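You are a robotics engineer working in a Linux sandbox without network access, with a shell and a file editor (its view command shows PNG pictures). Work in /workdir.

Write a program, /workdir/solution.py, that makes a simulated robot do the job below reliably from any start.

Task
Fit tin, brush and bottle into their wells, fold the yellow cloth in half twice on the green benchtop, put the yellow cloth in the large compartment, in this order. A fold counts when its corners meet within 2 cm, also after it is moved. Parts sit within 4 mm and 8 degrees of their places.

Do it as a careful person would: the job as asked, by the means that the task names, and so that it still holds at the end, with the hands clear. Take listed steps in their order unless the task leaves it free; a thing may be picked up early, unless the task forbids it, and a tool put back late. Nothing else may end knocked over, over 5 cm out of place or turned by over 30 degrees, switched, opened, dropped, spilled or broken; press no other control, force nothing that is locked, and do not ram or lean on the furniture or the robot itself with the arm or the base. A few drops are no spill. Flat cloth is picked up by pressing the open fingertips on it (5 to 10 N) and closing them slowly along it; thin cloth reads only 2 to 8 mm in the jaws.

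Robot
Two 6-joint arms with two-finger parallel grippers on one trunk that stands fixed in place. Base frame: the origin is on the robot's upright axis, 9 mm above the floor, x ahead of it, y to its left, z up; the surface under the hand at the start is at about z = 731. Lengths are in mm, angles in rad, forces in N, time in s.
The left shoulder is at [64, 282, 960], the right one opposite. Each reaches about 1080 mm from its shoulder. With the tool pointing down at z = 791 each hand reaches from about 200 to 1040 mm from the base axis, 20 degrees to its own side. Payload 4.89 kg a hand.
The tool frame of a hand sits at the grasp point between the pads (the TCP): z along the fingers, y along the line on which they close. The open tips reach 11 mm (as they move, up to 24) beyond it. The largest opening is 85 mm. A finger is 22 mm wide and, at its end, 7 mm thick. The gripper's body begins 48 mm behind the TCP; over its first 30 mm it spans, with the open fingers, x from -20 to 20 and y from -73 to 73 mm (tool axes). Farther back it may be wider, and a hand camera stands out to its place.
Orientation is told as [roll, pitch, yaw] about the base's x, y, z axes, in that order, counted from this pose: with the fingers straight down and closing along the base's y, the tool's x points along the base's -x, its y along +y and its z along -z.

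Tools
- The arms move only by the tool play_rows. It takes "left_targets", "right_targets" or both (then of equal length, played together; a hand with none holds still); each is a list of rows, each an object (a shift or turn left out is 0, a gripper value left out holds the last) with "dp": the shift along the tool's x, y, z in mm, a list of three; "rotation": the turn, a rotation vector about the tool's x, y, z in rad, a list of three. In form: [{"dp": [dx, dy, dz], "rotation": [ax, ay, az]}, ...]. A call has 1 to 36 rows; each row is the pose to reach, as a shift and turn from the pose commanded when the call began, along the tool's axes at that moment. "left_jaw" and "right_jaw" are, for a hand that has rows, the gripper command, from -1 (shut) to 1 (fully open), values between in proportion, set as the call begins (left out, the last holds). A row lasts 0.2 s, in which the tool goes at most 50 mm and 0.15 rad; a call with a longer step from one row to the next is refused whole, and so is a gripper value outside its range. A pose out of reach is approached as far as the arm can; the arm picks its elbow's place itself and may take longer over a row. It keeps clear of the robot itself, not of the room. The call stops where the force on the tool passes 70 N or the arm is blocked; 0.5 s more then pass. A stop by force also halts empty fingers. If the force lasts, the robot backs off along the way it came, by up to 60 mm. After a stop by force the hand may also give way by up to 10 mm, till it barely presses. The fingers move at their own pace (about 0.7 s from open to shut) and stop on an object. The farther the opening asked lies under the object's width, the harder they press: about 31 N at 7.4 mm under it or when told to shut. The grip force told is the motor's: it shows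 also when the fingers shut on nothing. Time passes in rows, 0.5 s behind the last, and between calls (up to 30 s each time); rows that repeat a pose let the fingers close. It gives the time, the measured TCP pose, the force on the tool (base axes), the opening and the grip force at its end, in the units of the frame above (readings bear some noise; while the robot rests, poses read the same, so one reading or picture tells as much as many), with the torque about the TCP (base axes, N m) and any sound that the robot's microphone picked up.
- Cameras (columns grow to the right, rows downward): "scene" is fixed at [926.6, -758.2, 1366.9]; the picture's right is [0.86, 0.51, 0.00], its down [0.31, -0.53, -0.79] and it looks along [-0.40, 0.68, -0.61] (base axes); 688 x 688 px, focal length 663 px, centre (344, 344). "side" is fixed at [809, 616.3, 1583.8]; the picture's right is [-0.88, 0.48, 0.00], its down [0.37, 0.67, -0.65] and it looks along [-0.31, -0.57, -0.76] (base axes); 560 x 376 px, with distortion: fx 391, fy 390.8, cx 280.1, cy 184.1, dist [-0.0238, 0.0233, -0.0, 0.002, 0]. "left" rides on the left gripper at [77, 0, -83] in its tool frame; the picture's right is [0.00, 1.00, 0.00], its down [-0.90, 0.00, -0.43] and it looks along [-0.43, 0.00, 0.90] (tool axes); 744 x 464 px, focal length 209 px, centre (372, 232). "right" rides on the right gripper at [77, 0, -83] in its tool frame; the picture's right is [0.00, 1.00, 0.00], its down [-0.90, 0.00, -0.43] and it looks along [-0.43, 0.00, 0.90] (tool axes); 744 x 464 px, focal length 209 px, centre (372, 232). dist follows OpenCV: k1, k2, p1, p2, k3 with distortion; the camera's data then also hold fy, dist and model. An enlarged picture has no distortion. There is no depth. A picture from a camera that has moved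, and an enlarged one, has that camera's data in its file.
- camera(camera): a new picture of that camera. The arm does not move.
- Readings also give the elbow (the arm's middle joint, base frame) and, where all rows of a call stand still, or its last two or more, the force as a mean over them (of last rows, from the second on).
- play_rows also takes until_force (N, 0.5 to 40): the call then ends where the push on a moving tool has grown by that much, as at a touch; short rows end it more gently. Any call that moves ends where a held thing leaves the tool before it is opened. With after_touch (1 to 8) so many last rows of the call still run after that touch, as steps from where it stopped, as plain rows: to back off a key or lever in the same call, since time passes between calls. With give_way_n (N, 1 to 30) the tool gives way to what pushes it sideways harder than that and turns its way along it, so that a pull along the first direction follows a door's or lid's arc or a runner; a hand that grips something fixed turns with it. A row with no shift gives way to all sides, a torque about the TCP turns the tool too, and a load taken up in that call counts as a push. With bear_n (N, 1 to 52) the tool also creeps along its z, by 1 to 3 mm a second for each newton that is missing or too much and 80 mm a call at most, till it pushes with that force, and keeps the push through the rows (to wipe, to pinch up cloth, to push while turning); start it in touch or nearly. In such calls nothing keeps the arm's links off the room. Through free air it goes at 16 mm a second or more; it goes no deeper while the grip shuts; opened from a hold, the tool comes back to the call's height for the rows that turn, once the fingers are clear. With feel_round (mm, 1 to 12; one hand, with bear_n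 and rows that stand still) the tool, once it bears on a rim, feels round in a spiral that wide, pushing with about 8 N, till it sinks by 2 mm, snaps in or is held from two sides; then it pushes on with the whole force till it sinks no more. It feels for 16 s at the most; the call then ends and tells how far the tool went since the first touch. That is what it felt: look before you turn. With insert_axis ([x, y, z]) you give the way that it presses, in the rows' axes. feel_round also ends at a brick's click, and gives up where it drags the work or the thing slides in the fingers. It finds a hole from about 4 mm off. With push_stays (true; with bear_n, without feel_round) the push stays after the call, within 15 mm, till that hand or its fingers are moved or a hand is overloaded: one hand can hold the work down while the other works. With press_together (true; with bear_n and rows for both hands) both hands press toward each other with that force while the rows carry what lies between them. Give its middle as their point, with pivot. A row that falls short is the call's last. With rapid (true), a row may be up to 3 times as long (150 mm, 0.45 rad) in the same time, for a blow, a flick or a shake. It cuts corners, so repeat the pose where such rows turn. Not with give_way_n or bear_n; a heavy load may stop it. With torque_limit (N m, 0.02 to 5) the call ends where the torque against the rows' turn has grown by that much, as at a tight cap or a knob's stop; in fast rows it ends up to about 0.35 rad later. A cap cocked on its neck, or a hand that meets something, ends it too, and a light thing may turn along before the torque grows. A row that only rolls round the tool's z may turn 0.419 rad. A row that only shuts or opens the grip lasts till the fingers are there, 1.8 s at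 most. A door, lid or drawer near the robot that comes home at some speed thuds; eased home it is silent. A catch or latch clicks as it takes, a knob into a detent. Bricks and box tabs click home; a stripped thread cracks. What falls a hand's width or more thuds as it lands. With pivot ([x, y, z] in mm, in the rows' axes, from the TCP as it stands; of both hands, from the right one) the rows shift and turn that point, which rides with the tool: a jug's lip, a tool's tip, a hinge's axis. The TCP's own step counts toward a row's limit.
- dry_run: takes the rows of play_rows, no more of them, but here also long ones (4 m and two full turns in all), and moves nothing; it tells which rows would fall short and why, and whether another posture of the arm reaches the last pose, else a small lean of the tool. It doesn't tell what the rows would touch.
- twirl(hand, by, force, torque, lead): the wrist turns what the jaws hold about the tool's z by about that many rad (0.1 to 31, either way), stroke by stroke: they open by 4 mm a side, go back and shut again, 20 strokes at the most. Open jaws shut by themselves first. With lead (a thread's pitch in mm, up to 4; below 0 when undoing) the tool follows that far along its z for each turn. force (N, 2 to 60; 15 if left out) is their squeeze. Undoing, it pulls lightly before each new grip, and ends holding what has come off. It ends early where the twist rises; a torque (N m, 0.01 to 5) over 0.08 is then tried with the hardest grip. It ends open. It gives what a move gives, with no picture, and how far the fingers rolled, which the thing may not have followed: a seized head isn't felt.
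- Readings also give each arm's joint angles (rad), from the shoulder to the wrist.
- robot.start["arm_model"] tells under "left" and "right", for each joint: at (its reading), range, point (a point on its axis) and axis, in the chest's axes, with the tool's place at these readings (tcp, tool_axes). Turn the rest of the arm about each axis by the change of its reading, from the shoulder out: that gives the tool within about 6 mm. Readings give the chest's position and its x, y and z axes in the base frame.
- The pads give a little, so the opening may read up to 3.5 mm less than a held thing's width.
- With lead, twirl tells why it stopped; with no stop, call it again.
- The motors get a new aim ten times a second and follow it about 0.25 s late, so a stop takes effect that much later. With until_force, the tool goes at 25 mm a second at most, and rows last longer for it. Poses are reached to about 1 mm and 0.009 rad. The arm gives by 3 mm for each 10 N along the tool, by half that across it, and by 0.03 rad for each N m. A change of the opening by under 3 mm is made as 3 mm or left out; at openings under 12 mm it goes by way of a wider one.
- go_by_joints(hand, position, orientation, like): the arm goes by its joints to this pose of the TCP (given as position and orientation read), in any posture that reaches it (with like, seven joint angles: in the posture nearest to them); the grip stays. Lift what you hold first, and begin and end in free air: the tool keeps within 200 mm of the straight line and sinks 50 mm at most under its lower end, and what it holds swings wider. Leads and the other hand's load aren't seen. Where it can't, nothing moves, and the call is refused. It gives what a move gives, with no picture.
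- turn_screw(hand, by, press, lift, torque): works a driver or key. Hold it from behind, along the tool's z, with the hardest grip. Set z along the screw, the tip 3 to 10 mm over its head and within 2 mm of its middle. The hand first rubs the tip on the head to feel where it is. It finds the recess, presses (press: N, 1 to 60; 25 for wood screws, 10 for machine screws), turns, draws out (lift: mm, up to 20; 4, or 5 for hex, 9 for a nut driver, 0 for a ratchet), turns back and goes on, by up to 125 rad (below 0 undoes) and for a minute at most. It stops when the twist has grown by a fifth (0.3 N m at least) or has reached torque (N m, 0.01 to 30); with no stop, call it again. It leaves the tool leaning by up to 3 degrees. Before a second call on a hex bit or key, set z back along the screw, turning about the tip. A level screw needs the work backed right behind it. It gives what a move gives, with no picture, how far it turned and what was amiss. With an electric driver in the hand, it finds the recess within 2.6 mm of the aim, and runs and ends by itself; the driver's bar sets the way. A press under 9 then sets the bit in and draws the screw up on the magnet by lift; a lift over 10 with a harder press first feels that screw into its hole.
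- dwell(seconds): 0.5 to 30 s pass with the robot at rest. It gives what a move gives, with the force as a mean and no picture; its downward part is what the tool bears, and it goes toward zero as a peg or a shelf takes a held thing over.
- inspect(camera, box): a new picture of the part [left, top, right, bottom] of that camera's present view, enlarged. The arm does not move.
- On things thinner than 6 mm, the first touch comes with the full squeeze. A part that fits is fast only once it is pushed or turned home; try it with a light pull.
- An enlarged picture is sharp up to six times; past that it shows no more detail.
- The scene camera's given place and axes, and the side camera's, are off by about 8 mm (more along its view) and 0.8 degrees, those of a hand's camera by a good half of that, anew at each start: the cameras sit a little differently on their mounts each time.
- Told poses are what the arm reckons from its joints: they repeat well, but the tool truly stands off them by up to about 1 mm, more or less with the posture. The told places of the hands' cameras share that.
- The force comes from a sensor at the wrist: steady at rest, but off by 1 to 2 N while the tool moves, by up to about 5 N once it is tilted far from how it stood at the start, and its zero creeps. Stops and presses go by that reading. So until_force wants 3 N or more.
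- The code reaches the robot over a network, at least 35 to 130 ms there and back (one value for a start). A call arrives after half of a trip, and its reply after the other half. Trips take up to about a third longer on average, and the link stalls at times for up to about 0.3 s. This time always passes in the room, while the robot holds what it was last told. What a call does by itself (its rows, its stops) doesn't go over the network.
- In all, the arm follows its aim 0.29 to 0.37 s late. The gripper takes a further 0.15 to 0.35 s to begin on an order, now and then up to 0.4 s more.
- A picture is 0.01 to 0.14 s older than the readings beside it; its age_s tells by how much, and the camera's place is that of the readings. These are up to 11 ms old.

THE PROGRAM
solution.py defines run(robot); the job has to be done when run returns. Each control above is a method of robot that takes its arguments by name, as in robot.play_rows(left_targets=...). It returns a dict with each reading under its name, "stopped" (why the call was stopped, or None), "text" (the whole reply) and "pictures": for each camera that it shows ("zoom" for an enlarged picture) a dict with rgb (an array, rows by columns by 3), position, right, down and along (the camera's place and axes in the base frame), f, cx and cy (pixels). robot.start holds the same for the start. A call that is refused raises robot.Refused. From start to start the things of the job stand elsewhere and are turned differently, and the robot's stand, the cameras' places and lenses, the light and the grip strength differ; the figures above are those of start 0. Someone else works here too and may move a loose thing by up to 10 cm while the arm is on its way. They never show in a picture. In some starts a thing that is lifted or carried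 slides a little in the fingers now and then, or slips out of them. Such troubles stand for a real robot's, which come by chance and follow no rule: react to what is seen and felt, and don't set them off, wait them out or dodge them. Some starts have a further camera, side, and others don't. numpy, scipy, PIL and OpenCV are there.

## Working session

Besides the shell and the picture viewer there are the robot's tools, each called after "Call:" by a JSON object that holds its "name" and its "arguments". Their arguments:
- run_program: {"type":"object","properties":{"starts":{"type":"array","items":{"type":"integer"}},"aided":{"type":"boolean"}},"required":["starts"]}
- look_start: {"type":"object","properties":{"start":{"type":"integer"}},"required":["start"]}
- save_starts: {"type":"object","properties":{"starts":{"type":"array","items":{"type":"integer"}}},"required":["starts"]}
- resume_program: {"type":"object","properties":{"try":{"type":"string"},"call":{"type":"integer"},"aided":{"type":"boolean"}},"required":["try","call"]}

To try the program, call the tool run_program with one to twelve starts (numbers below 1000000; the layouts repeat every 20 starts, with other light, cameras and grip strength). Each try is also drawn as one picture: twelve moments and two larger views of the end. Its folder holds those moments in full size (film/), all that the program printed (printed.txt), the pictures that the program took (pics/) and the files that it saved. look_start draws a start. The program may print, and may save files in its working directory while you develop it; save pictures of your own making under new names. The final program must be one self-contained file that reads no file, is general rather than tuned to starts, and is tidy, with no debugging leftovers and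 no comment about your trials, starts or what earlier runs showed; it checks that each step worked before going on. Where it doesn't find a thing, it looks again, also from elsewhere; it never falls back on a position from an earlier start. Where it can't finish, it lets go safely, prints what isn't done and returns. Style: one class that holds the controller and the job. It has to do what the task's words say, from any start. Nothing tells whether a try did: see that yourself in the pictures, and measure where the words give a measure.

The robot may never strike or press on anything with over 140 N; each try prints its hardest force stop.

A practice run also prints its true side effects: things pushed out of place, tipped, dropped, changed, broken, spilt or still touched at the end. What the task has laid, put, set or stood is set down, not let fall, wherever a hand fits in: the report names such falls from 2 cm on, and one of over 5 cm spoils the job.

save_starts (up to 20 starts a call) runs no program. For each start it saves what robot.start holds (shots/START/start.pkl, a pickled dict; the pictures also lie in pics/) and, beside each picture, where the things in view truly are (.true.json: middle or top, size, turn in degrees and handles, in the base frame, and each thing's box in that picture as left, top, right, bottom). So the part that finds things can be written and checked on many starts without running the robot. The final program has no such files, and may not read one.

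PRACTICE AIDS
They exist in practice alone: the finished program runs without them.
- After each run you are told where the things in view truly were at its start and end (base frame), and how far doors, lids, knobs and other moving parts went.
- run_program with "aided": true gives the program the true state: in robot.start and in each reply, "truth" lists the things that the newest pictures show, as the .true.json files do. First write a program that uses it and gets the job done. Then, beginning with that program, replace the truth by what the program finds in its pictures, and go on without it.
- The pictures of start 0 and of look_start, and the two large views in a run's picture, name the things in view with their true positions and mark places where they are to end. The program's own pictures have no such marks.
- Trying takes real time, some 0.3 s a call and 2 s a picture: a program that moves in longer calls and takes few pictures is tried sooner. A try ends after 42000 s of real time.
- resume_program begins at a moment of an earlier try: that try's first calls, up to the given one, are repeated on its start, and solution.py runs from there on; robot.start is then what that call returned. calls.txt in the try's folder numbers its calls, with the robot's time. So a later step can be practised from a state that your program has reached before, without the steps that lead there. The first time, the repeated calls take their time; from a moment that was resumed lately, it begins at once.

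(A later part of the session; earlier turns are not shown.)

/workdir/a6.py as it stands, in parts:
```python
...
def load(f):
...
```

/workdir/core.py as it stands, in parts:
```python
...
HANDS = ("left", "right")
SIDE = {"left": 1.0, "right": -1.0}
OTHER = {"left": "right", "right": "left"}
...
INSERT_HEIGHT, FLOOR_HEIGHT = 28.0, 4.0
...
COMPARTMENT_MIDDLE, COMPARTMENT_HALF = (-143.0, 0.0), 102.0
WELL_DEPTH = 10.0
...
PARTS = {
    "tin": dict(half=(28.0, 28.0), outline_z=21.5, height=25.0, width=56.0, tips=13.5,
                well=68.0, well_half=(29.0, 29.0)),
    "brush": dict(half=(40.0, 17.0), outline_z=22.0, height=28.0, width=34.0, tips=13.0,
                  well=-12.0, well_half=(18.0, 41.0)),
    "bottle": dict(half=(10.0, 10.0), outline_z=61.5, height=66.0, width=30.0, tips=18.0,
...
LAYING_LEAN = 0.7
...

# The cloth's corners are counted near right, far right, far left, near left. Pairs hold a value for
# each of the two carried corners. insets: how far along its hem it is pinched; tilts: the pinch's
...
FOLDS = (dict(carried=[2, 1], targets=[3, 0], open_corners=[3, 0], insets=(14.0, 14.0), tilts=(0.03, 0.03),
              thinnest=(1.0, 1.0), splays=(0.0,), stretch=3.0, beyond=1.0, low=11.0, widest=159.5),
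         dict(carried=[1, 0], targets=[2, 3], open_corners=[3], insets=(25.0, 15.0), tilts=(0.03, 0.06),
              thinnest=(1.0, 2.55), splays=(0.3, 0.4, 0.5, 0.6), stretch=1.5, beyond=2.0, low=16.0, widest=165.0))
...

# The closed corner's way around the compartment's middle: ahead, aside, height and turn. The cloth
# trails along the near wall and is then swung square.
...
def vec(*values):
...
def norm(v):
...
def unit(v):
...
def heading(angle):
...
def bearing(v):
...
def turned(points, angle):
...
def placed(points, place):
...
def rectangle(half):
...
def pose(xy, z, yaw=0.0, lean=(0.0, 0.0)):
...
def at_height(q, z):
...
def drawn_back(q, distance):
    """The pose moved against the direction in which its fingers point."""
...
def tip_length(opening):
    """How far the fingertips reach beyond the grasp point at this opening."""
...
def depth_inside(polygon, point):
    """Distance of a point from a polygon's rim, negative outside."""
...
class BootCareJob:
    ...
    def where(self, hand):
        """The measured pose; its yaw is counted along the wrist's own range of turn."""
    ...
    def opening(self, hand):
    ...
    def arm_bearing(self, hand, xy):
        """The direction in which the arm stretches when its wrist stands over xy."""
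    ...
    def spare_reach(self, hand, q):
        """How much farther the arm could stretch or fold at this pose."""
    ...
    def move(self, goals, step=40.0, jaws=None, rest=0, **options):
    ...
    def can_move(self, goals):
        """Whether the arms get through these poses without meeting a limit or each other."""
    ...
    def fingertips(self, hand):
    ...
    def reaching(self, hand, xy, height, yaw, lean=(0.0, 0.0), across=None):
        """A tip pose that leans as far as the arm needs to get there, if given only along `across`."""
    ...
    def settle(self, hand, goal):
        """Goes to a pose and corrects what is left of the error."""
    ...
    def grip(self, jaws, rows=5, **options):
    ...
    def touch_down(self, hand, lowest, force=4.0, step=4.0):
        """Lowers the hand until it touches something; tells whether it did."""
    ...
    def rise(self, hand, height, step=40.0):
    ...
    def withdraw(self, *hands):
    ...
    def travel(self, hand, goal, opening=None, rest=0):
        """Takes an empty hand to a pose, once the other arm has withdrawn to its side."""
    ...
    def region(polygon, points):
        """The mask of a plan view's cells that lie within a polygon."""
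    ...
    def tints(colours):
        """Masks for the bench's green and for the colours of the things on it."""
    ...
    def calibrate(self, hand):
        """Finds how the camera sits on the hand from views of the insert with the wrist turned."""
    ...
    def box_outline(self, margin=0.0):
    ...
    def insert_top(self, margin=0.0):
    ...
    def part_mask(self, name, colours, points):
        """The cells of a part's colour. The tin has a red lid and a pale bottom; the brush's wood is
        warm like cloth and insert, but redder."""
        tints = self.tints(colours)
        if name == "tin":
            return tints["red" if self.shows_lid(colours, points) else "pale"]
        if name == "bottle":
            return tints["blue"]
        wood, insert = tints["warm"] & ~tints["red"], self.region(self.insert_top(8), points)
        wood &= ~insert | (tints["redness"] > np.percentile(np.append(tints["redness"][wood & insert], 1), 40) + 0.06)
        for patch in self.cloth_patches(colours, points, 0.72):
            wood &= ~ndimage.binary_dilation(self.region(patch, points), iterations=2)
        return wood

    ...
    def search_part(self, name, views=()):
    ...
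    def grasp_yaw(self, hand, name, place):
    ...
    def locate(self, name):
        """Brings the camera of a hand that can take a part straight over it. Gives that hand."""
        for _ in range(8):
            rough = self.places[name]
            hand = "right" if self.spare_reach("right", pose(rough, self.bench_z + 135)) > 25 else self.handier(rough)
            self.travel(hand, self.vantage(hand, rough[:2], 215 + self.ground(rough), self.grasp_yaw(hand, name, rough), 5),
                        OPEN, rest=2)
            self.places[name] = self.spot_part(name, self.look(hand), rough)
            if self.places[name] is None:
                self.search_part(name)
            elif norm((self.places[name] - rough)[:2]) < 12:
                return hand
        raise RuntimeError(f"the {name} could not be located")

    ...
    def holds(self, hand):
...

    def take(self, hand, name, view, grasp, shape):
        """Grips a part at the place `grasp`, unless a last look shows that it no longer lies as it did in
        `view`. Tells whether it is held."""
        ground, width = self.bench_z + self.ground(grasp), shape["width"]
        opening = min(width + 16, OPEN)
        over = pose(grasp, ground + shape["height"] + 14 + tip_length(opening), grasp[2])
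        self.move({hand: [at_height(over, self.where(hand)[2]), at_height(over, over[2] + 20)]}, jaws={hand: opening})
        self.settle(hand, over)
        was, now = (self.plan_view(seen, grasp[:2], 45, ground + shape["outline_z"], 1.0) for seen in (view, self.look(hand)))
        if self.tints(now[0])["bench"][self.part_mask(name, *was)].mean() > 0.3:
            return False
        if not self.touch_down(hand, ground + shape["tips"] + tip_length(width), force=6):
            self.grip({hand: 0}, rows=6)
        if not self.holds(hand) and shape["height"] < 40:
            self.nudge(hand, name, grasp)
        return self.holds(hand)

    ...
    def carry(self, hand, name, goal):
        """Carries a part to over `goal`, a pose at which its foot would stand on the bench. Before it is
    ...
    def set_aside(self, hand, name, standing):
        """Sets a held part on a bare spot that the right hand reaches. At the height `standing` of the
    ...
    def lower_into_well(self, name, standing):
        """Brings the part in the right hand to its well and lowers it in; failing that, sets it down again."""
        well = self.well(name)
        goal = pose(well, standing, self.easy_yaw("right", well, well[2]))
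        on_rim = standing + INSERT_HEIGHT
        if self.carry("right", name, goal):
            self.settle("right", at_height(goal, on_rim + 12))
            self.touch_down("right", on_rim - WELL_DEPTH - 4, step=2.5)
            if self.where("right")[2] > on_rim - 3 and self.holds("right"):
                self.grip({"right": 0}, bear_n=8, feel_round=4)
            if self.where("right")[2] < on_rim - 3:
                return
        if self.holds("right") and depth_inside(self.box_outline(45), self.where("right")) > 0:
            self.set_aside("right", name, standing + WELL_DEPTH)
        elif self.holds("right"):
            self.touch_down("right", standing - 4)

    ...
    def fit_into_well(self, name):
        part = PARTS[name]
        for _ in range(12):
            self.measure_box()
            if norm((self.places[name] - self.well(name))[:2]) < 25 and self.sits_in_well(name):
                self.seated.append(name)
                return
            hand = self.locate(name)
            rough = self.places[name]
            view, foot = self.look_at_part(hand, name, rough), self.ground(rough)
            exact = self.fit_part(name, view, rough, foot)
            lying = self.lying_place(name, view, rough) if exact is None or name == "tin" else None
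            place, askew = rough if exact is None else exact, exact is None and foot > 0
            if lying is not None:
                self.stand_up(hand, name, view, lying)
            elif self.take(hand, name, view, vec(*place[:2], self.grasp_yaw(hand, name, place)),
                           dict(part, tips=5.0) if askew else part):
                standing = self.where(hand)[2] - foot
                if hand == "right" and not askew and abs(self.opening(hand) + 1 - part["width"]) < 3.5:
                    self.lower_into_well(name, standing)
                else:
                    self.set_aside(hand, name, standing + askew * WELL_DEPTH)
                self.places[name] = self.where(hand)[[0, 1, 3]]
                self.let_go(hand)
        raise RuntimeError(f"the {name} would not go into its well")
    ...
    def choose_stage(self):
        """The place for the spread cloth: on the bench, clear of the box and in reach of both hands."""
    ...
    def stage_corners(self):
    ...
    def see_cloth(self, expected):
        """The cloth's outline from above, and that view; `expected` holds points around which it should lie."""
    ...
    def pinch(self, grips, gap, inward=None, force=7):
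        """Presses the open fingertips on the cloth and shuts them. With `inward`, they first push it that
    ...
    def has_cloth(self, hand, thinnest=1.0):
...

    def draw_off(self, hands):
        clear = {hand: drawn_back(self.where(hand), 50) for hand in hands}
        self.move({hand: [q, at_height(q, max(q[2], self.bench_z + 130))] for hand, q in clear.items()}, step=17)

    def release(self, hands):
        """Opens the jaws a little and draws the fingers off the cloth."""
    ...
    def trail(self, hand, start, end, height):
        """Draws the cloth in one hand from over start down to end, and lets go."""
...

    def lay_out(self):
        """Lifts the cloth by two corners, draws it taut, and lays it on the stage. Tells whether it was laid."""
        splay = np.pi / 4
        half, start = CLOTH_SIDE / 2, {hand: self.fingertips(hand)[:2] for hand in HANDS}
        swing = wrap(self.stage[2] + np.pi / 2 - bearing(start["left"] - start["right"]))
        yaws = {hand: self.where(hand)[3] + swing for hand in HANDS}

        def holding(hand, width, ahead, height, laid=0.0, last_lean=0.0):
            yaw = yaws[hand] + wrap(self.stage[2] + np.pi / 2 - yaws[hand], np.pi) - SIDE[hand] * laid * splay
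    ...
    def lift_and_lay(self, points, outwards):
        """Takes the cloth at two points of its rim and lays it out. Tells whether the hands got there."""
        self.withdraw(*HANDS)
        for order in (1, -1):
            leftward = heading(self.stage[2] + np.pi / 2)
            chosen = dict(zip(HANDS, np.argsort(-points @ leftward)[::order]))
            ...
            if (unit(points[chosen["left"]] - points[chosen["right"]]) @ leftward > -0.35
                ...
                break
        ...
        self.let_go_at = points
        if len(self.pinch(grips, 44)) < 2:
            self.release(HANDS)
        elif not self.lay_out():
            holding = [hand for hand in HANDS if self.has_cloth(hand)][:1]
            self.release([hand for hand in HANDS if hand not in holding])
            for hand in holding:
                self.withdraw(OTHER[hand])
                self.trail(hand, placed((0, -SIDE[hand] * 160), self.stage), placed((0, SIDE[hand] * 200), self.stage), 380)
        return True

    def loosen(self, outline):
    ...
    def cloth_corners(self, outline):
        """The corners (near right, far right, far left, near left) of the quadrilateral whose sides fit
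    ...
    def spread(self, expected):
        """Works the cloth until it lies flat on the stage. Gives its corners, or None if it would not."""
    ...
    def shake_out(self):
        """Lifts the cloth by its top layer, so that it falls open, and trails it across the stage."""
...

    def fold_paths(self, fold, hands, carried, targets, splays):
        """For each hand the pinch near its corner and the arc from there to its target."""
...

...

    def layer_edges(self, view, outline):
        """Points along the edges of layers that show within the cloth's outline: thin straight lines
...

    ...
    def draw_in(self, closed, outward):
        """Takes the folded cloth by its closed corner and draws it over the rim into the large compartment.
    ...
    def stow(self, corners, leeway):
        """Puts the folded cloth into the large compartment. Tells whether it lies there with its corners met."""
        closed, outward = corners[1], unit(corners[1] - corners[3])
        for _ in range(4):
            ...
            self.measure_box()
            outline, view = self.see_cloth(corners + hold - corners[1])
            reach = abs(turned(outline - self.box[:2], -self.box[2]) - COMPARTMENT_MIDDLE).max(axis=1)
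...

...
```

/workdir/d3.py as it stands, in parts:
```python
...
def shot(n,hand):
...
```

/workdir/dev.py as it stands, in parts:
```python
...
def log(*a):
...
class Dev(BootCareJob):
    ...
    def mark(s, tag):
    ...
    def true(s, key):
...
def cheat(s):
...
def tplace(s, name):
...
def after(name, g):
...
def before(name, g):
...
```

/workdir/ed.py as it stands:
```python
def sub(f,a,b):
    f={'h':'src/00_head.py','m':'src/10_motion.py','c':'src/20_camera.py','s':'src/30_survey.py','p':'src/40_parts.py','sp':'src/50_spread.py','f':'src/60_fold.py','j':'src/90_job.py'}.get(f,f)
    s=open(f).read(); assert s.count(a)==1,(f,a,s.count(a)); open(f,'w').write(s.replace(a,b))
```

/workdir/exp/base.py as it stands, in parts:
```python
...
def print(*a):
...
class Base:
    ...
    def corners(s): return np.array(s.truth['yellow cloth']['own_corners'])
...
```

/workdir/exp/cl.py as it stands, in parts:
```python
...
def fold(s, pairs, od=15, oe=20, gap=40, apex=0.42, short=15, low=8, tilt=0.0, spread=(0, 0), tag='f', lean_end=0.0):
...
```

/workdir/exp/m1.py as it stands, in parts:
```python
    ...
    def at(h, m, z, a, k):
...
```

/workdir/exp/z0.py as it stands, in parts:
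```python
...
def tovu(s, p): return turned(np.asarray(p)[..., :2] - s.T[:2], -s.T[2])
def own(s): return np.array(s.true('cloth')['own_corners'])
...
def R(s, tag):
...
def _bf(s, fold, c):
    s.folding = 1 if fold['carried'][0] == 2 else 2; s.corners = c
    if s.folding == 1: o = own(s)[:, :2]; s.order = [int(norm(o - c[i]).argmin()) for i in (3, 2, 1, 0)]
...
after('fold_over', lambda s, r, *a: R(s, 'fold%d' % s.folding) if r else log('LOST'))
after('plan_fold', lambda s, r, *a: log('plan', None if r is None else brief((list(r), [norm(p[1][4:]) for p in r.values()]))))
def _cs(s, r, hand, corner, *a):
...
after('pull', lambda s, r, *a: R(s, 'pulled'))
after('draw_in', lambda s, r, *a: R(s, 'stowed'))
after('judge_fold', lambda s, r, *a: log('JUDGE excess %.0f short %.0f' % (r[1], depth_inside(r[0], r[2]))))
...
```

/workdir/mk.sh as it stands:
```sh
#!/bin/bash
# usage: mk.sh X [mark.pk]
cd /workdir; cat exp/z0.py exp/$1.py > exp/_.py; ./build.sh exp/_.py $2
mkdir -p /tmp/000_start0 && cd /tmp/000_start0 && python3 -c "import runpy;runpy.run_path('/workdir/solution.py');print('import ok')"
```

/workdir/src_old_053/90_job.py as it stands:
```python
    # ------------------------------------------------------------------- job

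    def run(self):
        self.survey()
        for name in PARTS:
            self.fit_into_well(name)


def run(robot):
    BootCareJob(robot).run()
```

```bash
cd /workdir && grep -l "def begin" exp/*.py; grep -h -A16 "def begin" $(grep -l "def begin" exp/*.py | tail -1) | cut -c1-220; grep -h "MARK" runs/054_start2/log.txt | head -3; grep -h -m1 SEE runs/054_start*/log.txt | cut -c1-30; python3 - <<'E'
from d3 import *
for n in range(20):
    s,v,T=shot(n,'left'); d=pickle.load(open(f'shots/{n}/start.pkl','rb'))
    class Rb: start=d
    s.robot=Rb; s.choose_stage(); b=T['green benchtop']; a=np.radians(b['yaw']+90)
    print(n,s.stage.round(2),'vu',turned(s.stage[:2]-b['top'][:2],-a).round(),'comp',placed(COMPARTMENT_MIDDLE,s.box).round(),turned(placed(COMPARTMENT_MIDDLE,s.box)-s.stage[:2],-a).round())
E
```

```text
exp/s1.py
exp/s2.py
def begin(s):
    t = s.true('benchtop'); s.T = vec(*t['top'][:2], np.radians(t['yaw'] + 90))
    s.survey(); clear_parts(s); s.choose_stage(); log('stage', tovu(s, s.stage)); s.mark('parts')
def folds(s, corners):
    s.folding = 1
    log('FOLD1', s.fold_over(FOLDS[0], corners)); corners, _ = s.cloth_corners(s.see_cloth(corners)); s.corners = corners; s.mark('once')
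    log('FOLD2', s.fold_over(FOLDS[1], corners)); corners, _ = s.cloth_corners(s.see_cloth(corners)); s.corners = corners; s.mark('twice')
    log('STOW', s.stow(corners)); s.see_cloth(s.box_outline())
0 [679.74  27.48   0.07] vu [-134.   41.] comp [ 644. -351.] [ -62. -375.]
1 [676.78 -29.42   0.1 ] vu [-156.   37.] comp [ 674. -402.] [ -42. -370.]
2 [641.59 -66.02  -0.23] vu [-160.  177.] comp [ 494. -558.] [ -33. -513.]
3 [680.9   19.42   0.09] vu [-1. 25.] comp [ 521. -356.] [-192. -361.]
4 [662.57 101.5    0.12] vu [-151.   23.] comp [ 663. -260.] [ -43. -359.]
5 [651.2  158.86   0.21] vu [-113.   36.] comp [ 650. -222.] [ -81. -373.]
6 [663.32 194.19   0.23] vu [-162.   26.] comp [ 712. -166.] [ -34. -362.]
7 [655.    83.49   0.16] vu [-6. 31.] comp [ 525. -307.] [-189. -366.]
8 [632.87 -52.73  -0.21] vu [-128.   91.] comp [ 479. -455.] [ -67. -425.]
9 [668.42 -50.14  -0.1 ] vu [-70. 103.] comp [ 501. -474.] [-122. -439.]
10 [678.89 -43.72  -0.03] vu [-63.  26.] comp [ 536. -401.] [-130. -362.]
11 [665.71  78.32   0.09] vu [-140.   26.] comp [ 640. -284.] [ -57. -359.]
12 [668.42 -50.14  -0.1 ] vu [-41. 126.] comp [ 466. -492.] [-155. -460.]
13 [708.19  29.55  -0.24] vu [-164.  255.] comp [ 534. -534.] [ -32. -589.]
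14 [650.54 -53.78  -0.17] vu [-128.  166.] comp [ 497. -535.] [ -68. -501.]
15 [648.25 -62.17  -0.16] vu [-97. 109.] comp [ 479. -484.] [-101. -443.]
16 [653.45  94.91   0.17] vu [-104.   22.] comp [ 625. -273.] [ -92. -357.]
17 [664.24  89.92   0.1 ] vu [-56.  24.] comp [ 563. -282.] [-139. -360.]
18 [669.88 -41.95  -0.12] vu [-50. 127.] comp [ 471. -483.] [-143. -462.]
19 [656.36  72.05   0.14] vu [-56.  19.] comp [ 570. -299.] [-137. -355.]
```

```bash
cd /workdir && grep -n -E "box \[|STOP|REOPEN|stowed|TEXT" runs/060_start30/log.txt | sed -n '8,60p' | cut -c1-150; H=260 python3 mont.py view/m.jpg 4 400 runs/060_start30/v413.png runs/060_start30/v415.png runs/060_start30/v417.png runs/060_start30/v424.png
```

```text
46:[118 277s] box [ 680.24 -405.32   -0.03] err [ 1.3 -0.4]
51:   STOP 129 stopped in row 7 (right hand): the held thing left the tool; the commanded pose is now the measured one
57:[138 325s] box [ 657.31 -373.75   -0.39] err [1.1 0.5]
64:[156 366s] box [ 657.32 -373.56   -0.39] err [1.1 0.6]
127:[403 928s] box [ 657.38 -373.71   -0.39] err [1.2 0.5]
131:REL stowed (0 0 4) (-2 -6 6) (19 3 17) (17 -4 16) xy 22 3d 25 base [-250. -155.]
132:[414 963s] box [ 657.09 -373.93   -0.39] err [0.8 0.3]
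137:REOPEN
173:   STOP 611 stopped in row 3 (right hand): the held thing left the tool; the commanded pose is now the measured one
189:REOPEN
221:REOPEN
252:   STOP 932 stopped in row 6 (left hand): the held thing left the tool; the commanded pose is now the measured one
261:   TEXT 950 ['left hand (row 3: the arm would meet the other arm; short by 32.0 mm and 0.0 rad)']
264:   TEXT 956 ['left hand (row 4: the arm would meet the other arm; short by 22.0 mm and 0.0 rad)']
275:   STOP 992 stopped in row 3 (left hand): the held thing left the tool; the commanded pose is now the measured one
282:   STOP 1013 stopped in row 3 (left hand): the held thing left the tool; the commanded pose is now the measured one
286:REOPEN
325:   TEXT 1200 ['left hand (row 4: the arm would meet the other arm; short by 26.0 mm and 0.017 rad)']
339:   STOP 1249 stopped in row 3 (left hand): the held thing left the tool; the commanded pose is now the measured one
343:   STOP 1262 stopped in row 4 (right hand): the held thing left the tool; the commanded pose is now the measured one
347:REOPEN
386:REOPEN
425:   TEXT 1623 ['left hand (row 2: the arm would meet the other arm; short by 18.0 mm and 0.0 rad)']
426:   TEXT 1624 ['left hand (row 3: the arm would meet the other arm; short by 6.0 mm and 0.0 rad)']
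427:   TEXT 1625 ["left hand (row 1: the arm would meet the robot's body; short by 0.0 mm and 0.0 rad)"]
430:   TEXT 1629 ['left hand (row 4: the arm would meet the other arm; short by 9.0 mm and 0.0 rad)']
431:   TEXT 1630 ['left hand (row 4: the arm would meet the other arm; short by 6.0 mm and 0.0 rad)']
432:   TEXT 1631 ["left hand (row 1: the arm would meet the robot's body; short by 0.0 mm and 0.0 rad)"]
442:   TEXT 1653 ['left hand (row 2: the arm would meet the other arm; short by 12.0 mm and 0.0 rad)']
443:   TEXT 1654 ['left hand (row 5: the arm would meet the other arm; short by 4.0 mm and 0.0 rad)']
444:   TEXT 1655 ["left hand (row 1: the arm would meet the robot's body; short by 0.0 mm and 0.0 rad)"]
447:   TEXT 1659 ['left hand (row 4: the arm would meet the other arm; short by 11.0 mm and 0.0 rad)']
448:   TEXT 1660 ['left hand (row 2: the arm would meet the other arm; short by 6.0 mm and 0.0 rad)']
449:   TEXT 1661 ["left hand (row 2: the arm would meet the robot's body; short by 0.0 mm and 0.0 rad)"]
467:[1708 4026s] box [ 657.37 -374.02   -0.39] err [1.1 0.2]
471:REL stowed (0 0 4) (16 -7 6) (3 -9 15) (9 -18 16) xy 19 3d 23 base [-247. -150.]
472:[1719 4065s] box [ 657.32 -374.01   -0.39] err [1.1 0.2][ WARN:0@0.007] global loadsave.cpp:275 findDecoder imread_('runs/060_start30/v413.png'): can't open/read file: check file path/integrity
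[ WARN:0@0.008] global loadsave.cpp:275 findDecoder imread_('runs/060_start30/v415.png'): can't open/read file: check file path/integrity
Traceback (most recent call last):
  File "/workdir/mont.py", line 5, in <module>
    h=max(int(i.shape[0]*w/i.shape[1]) for i in ims)
  File "/workdir/mont.py", line 5, in <genexpr>
    h=max(int(i.shape[0]*w/i.shape[1]) for i in ims)
              ^^^^^^^
AttributeError: 'NoneType' object has no attribute 'shape'
```

View /workdir/view/m.jpg

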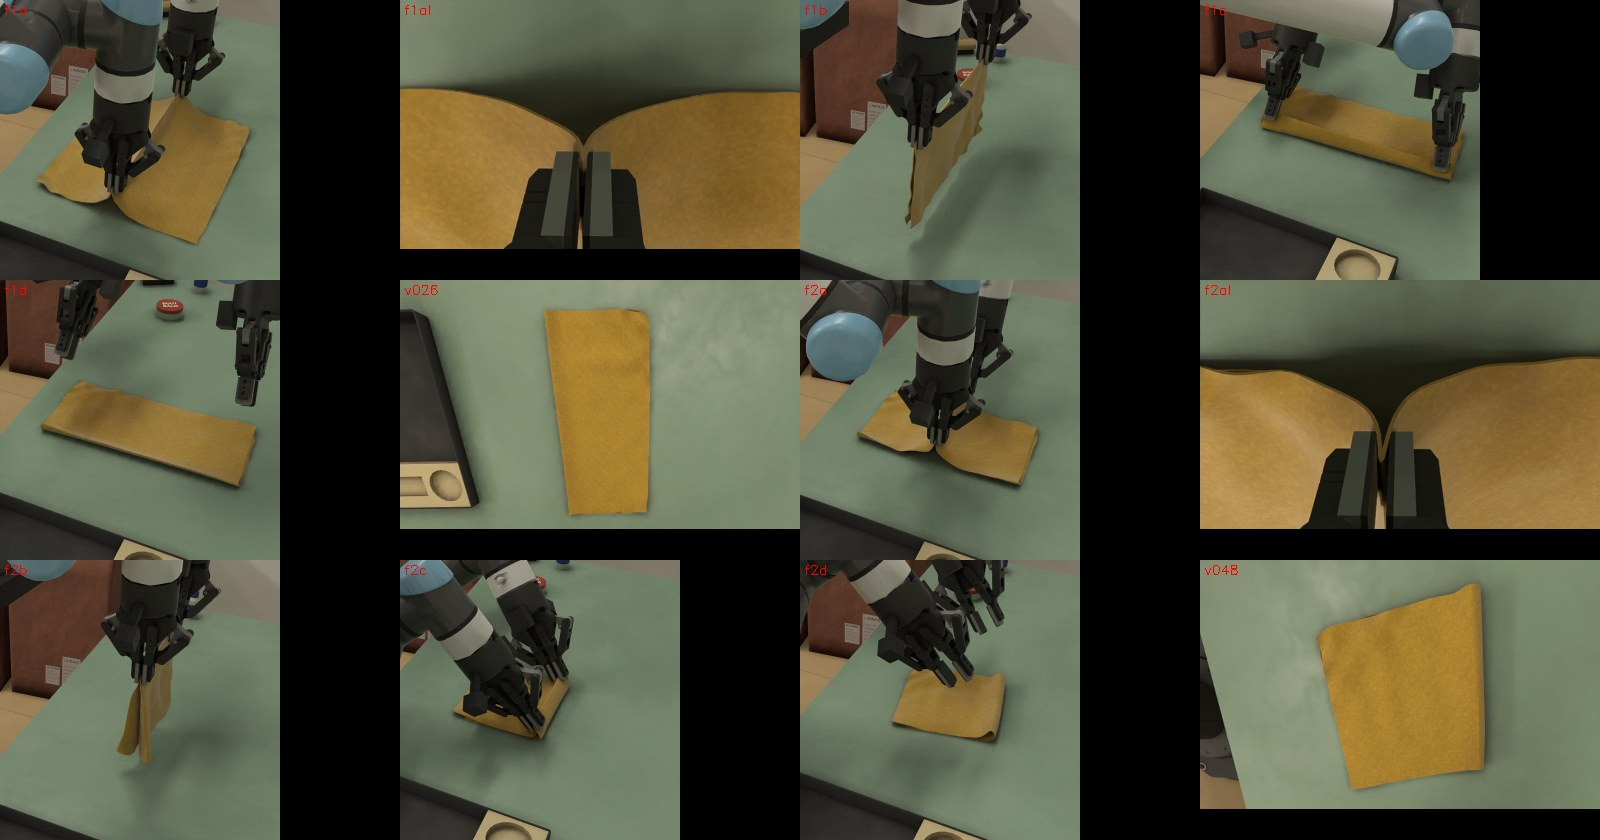

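```bash
cd /workdir && sed -n '44,60p' runs/060_start30/log.txt | cut -c1-250; sed -n '118,138p' runs/060_start30/calls.txt | cut -c1-200; python3 - <<'E'
import pickle,glob
for f in sorted(glob.glob('runs/060_start30/v1[123]?.pkl')):
    d=pickle.load(open(f,'rb')); t=d['truth']; print(f[-7:-4],t['black care box']['centre'],t['black care box']['yaw'],t['small oil bottle']['centre'],t['small oil bottle']['tilt'],d['where']['right'].round(1))
E
```

```text
 [116 273s] fit_part(brush, <view 116>, [ 679.95 -417.46    1.54], 18.00) -> [ 679.92 -416.67    1.55] {centre: [679, -416, 776], yaw: 89, tilt: 0}
[116 273s] sits_in_well(brush) -> True {centre: [679, -416, 776], yaw: 89, tilt: 0}
[118 277s] box [ 680.24 -405.32   -0.03] err [ 1.3 -0.4]
[120 281s] locate(bottle) -> right {centre: [481, -33, 777], yaw: -100, tilt: 0}
    fit dz -0.5 share 1.00
[121 281s] fit_part(bottle, <view 121>, [482. -32.   0.], 0.00) -> [481.99 -31.89   0.17] {centre: [481, -33, 777], yaw: -100, tilt: 0}
[126 290s] take(right, bottle, <view 121>, [481.99 -31.89   0.51], {half:(10.00, 10.00), outline_z:61.50, height:66.00, width:30.00, tips:18.00, well:-81.00, well_half:(16.00, 16.00)}) -> True {centre: [481, -33, 777], yaw: -100, tilt: 0}
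   STOP 129 stopped in row 7 (right hand): the held thing left the tool; the commanded pose is now the measured one
 [129 307s] carry(right, bottle, [ 677.94 -486.28  786.7    -1.6     0.      0.  ]) -> False {centre: [495, -343, 782], yaw: -175, tilt: 5}
  [130 314s] carry(right, bottle, [ 510.   -175.    796.7    -0.76    0.      0.  ]) -> False {centre: [504, -218, 782], yaw: -175, tilt: 2}
 [131 315s] set_aside(right, bottle, 796.70) -> None {centre: [504, -218, 782], yaw: -175, tilt: 2}
[131 315s] lower_into_well(bottle, 786.70) -> None {centre: [504, -218, 782], yaw: -175, tilt: 2}
[136 322s] search(the box, fn, (<view 136>), right) -> [ 658.01 -372.41   -0.39] 
[138 325s] box [ 657.31 -373.75   -0.39] err [1.1 0.5]
[140 329s] locate(bottle) -> right {centre: [505, -219, 781], yaw: -175, tilt: 0}
    fit dz -1.2 share 1.00
[141 329s] fit_part(bottle, <view 141>, [ 507.  -217.7    0. ], 4.00) -> [ 505.94 -218.17   -0.17] {centre: [505, -219, 781], yaw: -175, tilt: 0}
118 277.3 s inspect
119 280.8 s play_rows
120 280.8 s camera
121 280.9 s inspect
122 282.2 s play_rows
123 283.9 s play_rows
124 284.0 s camera
125 287.9 s play_rows
126 290.3 s play_rows
127 298.7 s play_rows
128 300.1 s play_rows
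129 307.2 s play_rows
130 314.0 s play_rows
131 315.0 s play_rows
132 317.3 s play_rows
133 318.8 s play_rows
134 322.4 s play_rows
135 322.5 s inspect
136 322.6 s camera
137 324.8 s play_rows
138 324.9 s inspect
114 [576.0, -402.0, 759.0] -92.0 [481.0, -33.0, 777.0] 0 [ 757.4 -408.5  903.1   -0.     0.     0. ]
116 [576.0, -402.0, 759.0] -92.0 [481.0, -33.0, 777.0] 0 [ 677.7 -493.6  894.6   -1.6    0.     0. ]
118 [576.0, -402.0, 759.0] -92.0 [481.0, -33.0, 777.0] 0 [ 757.4 -408.1  902.3   -0.    -0.    -0. ]
120 [576.0, -402.0, 759.0] -92.0 [481.0, -33.0, 777.0] 0 [ 5.485e+02  2.800e+00  8.771e+02  5.000e-01  0.000e+00 -0.000e+00]
121 [576.0, -402.0, 759.0] -92.0 [481.0, -33.0, 777.0] 0 [ 5.485e+02  2.800e+00  8.771e+02  5.000e-01  0.000e+00 -0.000e+00]
124 [576.0, -402.0, 759.0] -92.0 [481.0, -33.0, 777.0] 0 [ 4.820e+02 -3.210e+01  8.468e+02  5.000e-01  0.000e+00  0.000e+00]
135 [561.0, -335.0, 759.0] -112.0 [505.0, -219.0, 781.0] 0 [ 757.5 -408.1  901.9   -0.    -0.     0. ]
136 [561.0, -335.0, 759.0] -112.0 [505.0, -219.0, 781.0] 0 [ 757.5 -408.1  901.9   -0.    -0.     0. ]
138 [561.0, -335.0, 759.0] -112.0 [505.0, -219.0, 781.0] 0 [ 7.292e+02 -4.014e+02  9.022e+02 -4.000e-01 -0.000e+00  0.000e+00]
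```

```bash
cd /workdir && python3 - <<'E'
from ed import sub
sub('p','''        if self.carry("right", name, goal):
            self.settle("right", at_height(goal, on_rim + 12))
            self.touch_down("right", on_rim - WELL_DEPTH - 4, step=2.5)
            if self.where("right")[2] > on_rim - 3 and self.holds("right"):
                self.grip({"right": 0}, bear_n=8, feel_round=4)
            if self.where("right")[2] < on_rim - 3:
                return
        if self.holds("right") and depth_inside(self.box_outline(45), self.where("right")) > 0:
            self.set_aside("right", name, standing + WELL_DEPTH)
        elif self.holds("right"):
''','''        if self.carry("right", name, goal):
            self.settle("right", at_height(goal, on_rim + 12))
            self.touch_down("right", on_rim - WELL_DEPTH - 4, step=2.5)
            if self.where("right")[2] > on_rim - 3 and self.holds_squarely("right", name):
                self.grip({"right": 0}, bear_n=8, feel_round=4)
            if self.where("right")[2] > on_rim - 3 and self.holds_squarely("right", name):
                self.set_aside("right", name, self.where("right")[2] - INSERT_HEIGHT + 5)
        elif self.holds("right"):
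''')
sub('p','''    def take(self, hand, name, view, grasp, shape):''','''    def holds_squarely(self, hand, name):
        return self.holds(hand) and abs(self.opening(hand) + 1 - PARTS[name]["width"]) < 3.5

    def take(self, hand, name, view, grasp, shape):''')
sub('p','''not askew and abs(self.opening(hand) + 1 - part["width"]) < 3.5:''','''not askew and self.holds_squarely(hand, name):''')
sub('p','''        wood, insert = tints["warm"] & ~tints["red"], self.region(self.insert_top(8), points)
''','''        wood = tints["warm"] & (tints["redness"] < 0.66) & (norm(points - self.places["tin"][:2]) > 30)
        insert = self.region(self.insert_top(8), points)
''')
sub('p','''        for _ in range(8):
            rough = self.places[name]''','''        for attempt in range(9):
            rough = self.places[name]''')
sub('p','''            if self.places[name] is None:
                self.search_part(name)
            elif norm((self.places[name] - rough)[:2]) < 12:
                return hand
''','''            if self.places[name] is not None and norm((self.places[name] - rough)[:2]) < 12:
                return hand
            if self.places[name] is None or attempt % 3 == 2:
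                self.search_part(name)
''')
s=open('src/60_fold.py').read()
a=s.index('    def fold_paths'); b=s.index('    def layer_edges')
new='''    def fold_paths(self, fold, corners, splay, turn, lean):
        """For each hand the poses that pinch its end of the cloth's midline, lift it, swing it by `turn`
        against the stage and lay it down."""
        right, left = (corners[0] + corners[1]) / 2, (corners[2] + corners[3]) / 2
        start = vec(*(right + left) / 2, bearing(left - right) - np.pi / 2)
        start[:2] = placed((fold["offset"], 0), start)
        end = self.stage + vec(0, 0, turn)
        stops = [(start, 0, 0), (start, 40, 0)]
        stops += [(place, HANGING_HEIGHT, 0) for place in np.linspace(start, vec(*placed((95, 0), end), end[2]), 7)]
        stops += [(vec(*placed((ahead, 0), end), end[2]), height, laid) for ahead, height, laid in LAYING_WAY]
        paths = {}
        for hand, inset, inward in zip(HANDS, fold["insets"], np.add(fold["splays"], (0, splay))):
            aside = norm(left - right) / 2 - inset
            paths[hand] = [self.reaching(hand, placed((0, SIDE[hand] * (aside + min(height, fold["stretch"]))), place),
                                         height + 11 * inward, place[2] - SIDE[hand] * np.pi / 2,
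                                         turned((laid * lean, -SIDE[hand] * inward), place[2]), heading(place[2] + np.pi / 2))
                           for place, height, laid in stops]
        return paths

    def plan_fold(self, fold, corners):
        """Paths along which the two arms get past each other."""
        for lean in LAYING_LEAN * vec(1, 0.6, 0):
            for splay in (0.0, 0.15, 0.3):
                for turn in fold["turns"]:
                    paths = self.fold_paths(fold, corners, splay, turn, lean)
                    approaches = self.approaches({hand: path[0] for hand, path in paths.items()})
                    if self.can_move({hand: approaches[hand] + path + self.way_off(path[-1]) for hand, path in paths.items()}):
                        return paths
        return None

    def fold_over(self, fold, corners):
        """Pinches up a ridge along the cloth's midline, lifts it until both halves hang side by side, and
        lays them down together. Tells whether they were laid."""
        self.withdraw(*HANDS)
        paths = self.plan_fold(fold, corners)
        if paths is None:
            return False
        held = len(self.pinch({hand: path[0] for hand, path in paths.items()}, fold["gap"])) == 2
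        for first, last, step in ((1, 2, 8), (2, -len(LAYING_WAY), 20), (-len(LAYING_WAY), None, 15)):
            held = (held and self.move({hand: path[first:last] for hand, path in paths.items()}, step, rest=2)
                    and all(map(self.has_cloth, HANDS)))
        if held:
            self.release(HANDS)
        else:
            self.give_up_hold()
        return held

'''
s=s[:a]+new+s[b:]
open('src/60_fold.py','w').write(s)
sub('sp','''    def draw_off(self, hands):
        clear = {hand: drawn_back(self.where(hand), 50) for hand in hands}
        self.move({hand: [q, at_height(q, max(q[2], self.bench_z + 130))] for hand, q in clear.items()}, step=17)
''','''    def way_off(self, q):
        clear = drawn_back(q, 50)
        return [clear, at_height(clear, max(clear[2], self.bench_z + 130))]

    def draw_off(self, hands):
        self.move({hand: self.way_off(self.where(hand)) for hand in hands}, step=17)
''')
sub('sp','''        if len(self.pinch(grips, 44)) < 2:
            self.release(HANDS)
        elif not self.lay_out():
            holding = [hand for hand in HANDS if self.has_cloth(hand)][:1]
            self.release([hand for hand in HANDS if hand not in holding])
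            for hand in holding:
                self.withdraw(OTHER[hand])
                self.trail(hand, placed((0, -SIDE[hand] * 160), self.stage), placed((0, SIDE[hand] * 200), self.stage), 380)
        return True
''','''        if len(self.pinch(grips, 44)) < 2 or not self.lay_out():
            self.give_up_hold()
        return True
''')
sub('sp','''    def lay_out(self):''','''    def give_up_hold(self):
        """Lets go after a two-handed hold has failed. Cloth that still hangs from a hand is trailed over the stage."""
        holding = [hand for hand in HANDS if self.has_cloth(hand) and self.fingertips(hand)[2] > 50][:1]
        self.release([hand for hand in HANDS if hand not in holding])
        for hand in holding:
            self.withdraw(OTHER[hand])
            self.trail(hand, placed((0, -SIDE[hand] * 160), self.stage), placed((0, SIDE[hand] * 200), self.stage), 380)

    def lay_out(self):''')
s=open('src/00_head.py').read()
a=s.index("# The cloth's corners are counted"); b=s.index("# The closed corner's way")
s=s[:a]+'''FOLDS = (dict(offset=0.0, insets=(14.0, 14.0), splays=(0.0, 0.0), stretch=2.0, gap=44, turns=(1.45, 1.2, 1.0)),
         dict(offset=0.0, insets=(13.0, 14.0), splays=(0.3, 0.05), stretch=1.0, gap=44, turns=(0.3, 0.0)))
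HANGING_HEIGHT = 175.0
LAYING_WAY = ((85, 145, 0.0), (40, 105, 0.25), (-45, 30, 0.9), (-62, 15, 1.0))

'''+s[b:]
open('src/00_head.py','w').write(s)
sub('f','closed, outward = corners[1], unit(corners[1] - corners[3])','closed, outward = corners[0], unit(corners[0] - corners[2])')
sub('f','corners + hold - corners[1]','corners + hold - corners[0]')
z=open('exp/z0.py').read()
z=z.replace("s.folding = 1 if fold['carried'][0] == 2 else 2","s.folding = 1 if fold['turns'][0] > 1 else 2")
a=z.index("after('plan_fold'"); b=z.index("after('draw_in'")
z=z[:a]+'''before('fold_paths', lambda s, fold, c, *a: setattr(s, 'plan', np.round(a, 2)))
after('plan_fold', lambda s, r, *a: log('plan', None if r is None else s.plan))
before('release', lambda s, *a: (R(s, 'down'), getattr(s, 'folding', 0) and log('W', [s.opening(h) for h in HANDS])))
'''+z[b:]
open('exp/z0.py','w').write(z)
E
cat > exp/m0.py <<'E'
def snap(s, tag, at, half=230, cam='scene'):
    if cam not in s.robot.start['pictures']: cam = 'scene'
    p = s.robot.start['pictures'][cam]
    c = vec(at[0], at[1], s.bench_z + at[2]); d = c - p['position']; z = d @ p['along']
    x, y, r = p['cx'] + p['f'] * (d @ p['right']) / z, p['cy'] + p['f'] * (d @ p['down']) / z, p['f'] * half / z
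    H, W = p['rgb'].shape[:2]
    box = [int(np.clip(x - r, 0, W - 40)), int(np.clip(y - r * .7, 0, H - 40)), int(np.clip(x + r, 40, W)), int(np.clip(y + r * .7, 40, H))]
    cv2.imwrite(f'{tag}.png', s.robot.inspect(camera=cam, box=box)['pictures']['zoom']['rgb'][:, :, ::-1])
def tipshot(s, h, tag):
    cv2.imwrite(f'{tag}.png', s.robot.inspect(camera=h, box=[272, 180, 472, 305])['pictures']['zoom']['rgb'][:, :, ::-1])
def up(q, d): return at_height(q, q[2] + d)
def clear_parts(s):
    spots = [placed(p, s.T) for p in ((-300, 570), (-200, 570), (-100, 570), (0, 570), (100, 570), (-300, 470))]
    for name in PARTS:
        part = PARTS[name]
        for _ in range(3):
            p = tplace(s, name)
            if tovu(s, p)[1] > min(tovu(s, s.stage)[1] + 380, 520): break
            for n in PARTS: s.places[n] = tplace(s, n)
            g = pose(p, s.bench_z + 4 + tip_length(part['width']), s.grasp_yaw('left', name, p))
            s.travel('left', at_height(g, g[2] + 75), part['width'] + 16)
            if norm((tplace(s, name) - p)[:2]) > 3: continue
            s.move({'left': g}, step=15); s.grip({'left': 0})
            spot = next(x for x in spots if min(norm(x - tplace(s, n)[:2]) for n in PARTS) > 85)
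            e = pose(spot, g[2] + 5, s.arm_bearing('left', spot))
            s.move({'left': [up(g, 100), up(e, 95), up(e, 15)]}); s.move({'left': e}, step=8); s.grip({'left': 85}, rows=3); s.rise('left', 130)
def begin(s):
    cheat(s); s.heap = own(s)[:, :2]
    for hand in ('right', 'left'): any(s.calibrate(hand) for _ in range(3))
    s.choose_stage(); clear_parts(s); s.mark('parts'); s.heap = np.array(s.true('cloth')['corners'])[:, :2]
def quadof(s, c): return s.cloth_corners(s.see_cloth(c)[0])[0]
_mv = Dev.move
def _move(s, goals, step=40.0, *a, **k):
    r = _mv(s, goals, step, *a, **k)
    if step == 8 and getattr(s, 'folding', 0) == 2 and len(goals) == 2:
        log('LIFTED', [s.opening(h) for h in HANDS]); [tipshot(s, h, f'tip{s.cycle}{h[0]}') for h in HANDS]
    return r
Dev.move = _move
E
cat exp/m0.py - > exp/m1.py <<'E'
@guarded
def run(s):
    begin(s); expected = s.heap; t0 = time.time()
    for cycle in range(6):
        c = s.spread(expected); n = START + cycle
        if c is not None and s.fold_over(dict(FOLDS[0], offset=3.0 * (n // 3 % 2)), c):
            c = quadof(s, s.stage_corners())
            inset, splays = ((13, (0.3, 0.05)), (20, (0.3, 0.1)), (13, (0.05, 0.3)))[n % 3]
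            log('VARIANT', 'o1', 3 * (n // 3 % 2), 'hem', inset, splays[0], 'o2', 3 * (n // 6 % 2))
            if s.fold_over(dict(FOLDS[1], insets=(inset, 14), splays=splays, offset=3.0 * (n // 6 % 2)), c):
                c = quadof(s, placed(rectangle((80, 80)), s.stage)); snap(s, f'twice{cycle}', vec(*s.stage[:2], 0), 140); s.corners = c; s.mark(f'twice{cycle}')
                if abs(norm(c - np.roll(c, 1, 0)) - 160).max() < 25:
                    hold = s.draw_in(c[0], unit(c[0] - c[2])); quadof(s, placed(rectangle((80, 80)) + COMPARTMENT_MIDDLE, s.box))
        if time.time() - t0 > 1700: break
        s.shake_out(); expected = s.stage_corners()
E
./mk.sh m1; python3 names.py core.py
```

```text
import ok
undefined attrs []
unused methods ['__init__', 'run']
undefined names ['trouble']
unused top ['PINCH_GAP', 'PINCH_DEPTH', 'run']
```

```bash
cd /workdir && python3 - <<'E'
from ed import sub
sub('f','''        for hand, inset, inward in zip(HANDS, fold["insets"], np.add(fold["splays"], (0, splay))):''','''        for hand, inset, yaw, inward in zip(HANDS, fold["insets"], fold["yaws"], np.add(fold["splays"], (0, splay))):''')
sub('f','place[2] - SIDE[hand] * np.pi / 2,','place[2] + yaw,')
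sub('h','splays=(0.0, 0.0),','yaws=(-np.pi / 2, -np.pi / 2), splays=(0.0, 0.0),')
sub('h','splays=(0.3, 0.05),','yaws=(-np.pi / 2, np.pi / 2), splays=(0.3, 0.05),')
E
./mk.sh m1; python3 - <<'E'
from d3 import *
for n in (0,13):
    s,v,T=shot(n,'left'); d=pickle.load(open(f'shots/{n}/start.pkl','rb'))
    class Rb: start=d
    s.robot=Rb; s.choose_stage()
    for f,c in zip(FOLDS,(s.stage_corners(),placed(rectangle((152,76)),s.stage))):
        P=s.fold_paths(f,c,0,f['turns'][0],0.7)
        for h in P: print(h,np.array(P[h])[[0,-1]].round(1).tolist(),min(s.spare_reach(h,q) for q in P[h]).round())
E
```

```text
import ok
left [[670.1, 165.6, 754.8, -1.5, 0.0, 0.0], [535.5, -42.6, 764.2, -0.1, 0.0, 0.7]] 128.0
right [[689.4, -110.7, 754.8, -1.5, 0.0, 0.0], [816.1, -56.9, 764.2, -0.1, 0.0, 0.7]] 15.0
left [[674.9, 97.3, 757.0, -1.5, 0.0, -0.3], [582.4, 65.3, 766.5, -1.2, 0.8, -0.0]] 192.0
right [[684.1, -35.6, 755.3, 1.6, -0.0, 0.0], [630.8, -60.2, 764.7, 1.9, 0.6, 0.3]] 43.0
left [[741.7, 163.9, 753.8, -1.8, 0.0, 0.0], [549.3, 7.5, 763.2, -0.4, 0.2, 0.7]] 154.0
right [[674.7, -104.8, 753.8, -1.8, 0.0, 0.0], [811.8, -92.9, 763.2, -0.4, 0.2, 0.7]] -3.0
left [[725.1, 97.5, 756.0, -1.8, -0.1, -0.3], [627.3, 95.6, 765.5, -1.5, 0.7, -0.3]] 114.0
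right [[692.9, -31.8, 754.3, 1.3, 0.0, 0.0], [634.5, -38.7, 763.7, 1.6, 0.7, 0.1]] 48.0
```

```bash
cd /workdir && python3 - <<'E'
from ed import sub
sub('f','end = self.stage + vec(0, 0, turn)','end = vec(*placed((0, -60), self.stage), self.stage[2] + turn)')
sub('exp/m1.py','c = quadof(s, s.stage_corners())','c = quadof(s, placed(rectangle((155, 80)) + (0, -60), s.stage))')
sub('exp/m1.py','placed(rectangle((80, 80)), s.stage))','placed(rectangle((80, 80)) + (0, -60), s.stage))')
sub('exp/m1.py','vec(*s.stage[:2], 0), 140','vec(*c.mean(0), 0), 140')
E
./mk.sh m1
```

```text
import ok
```

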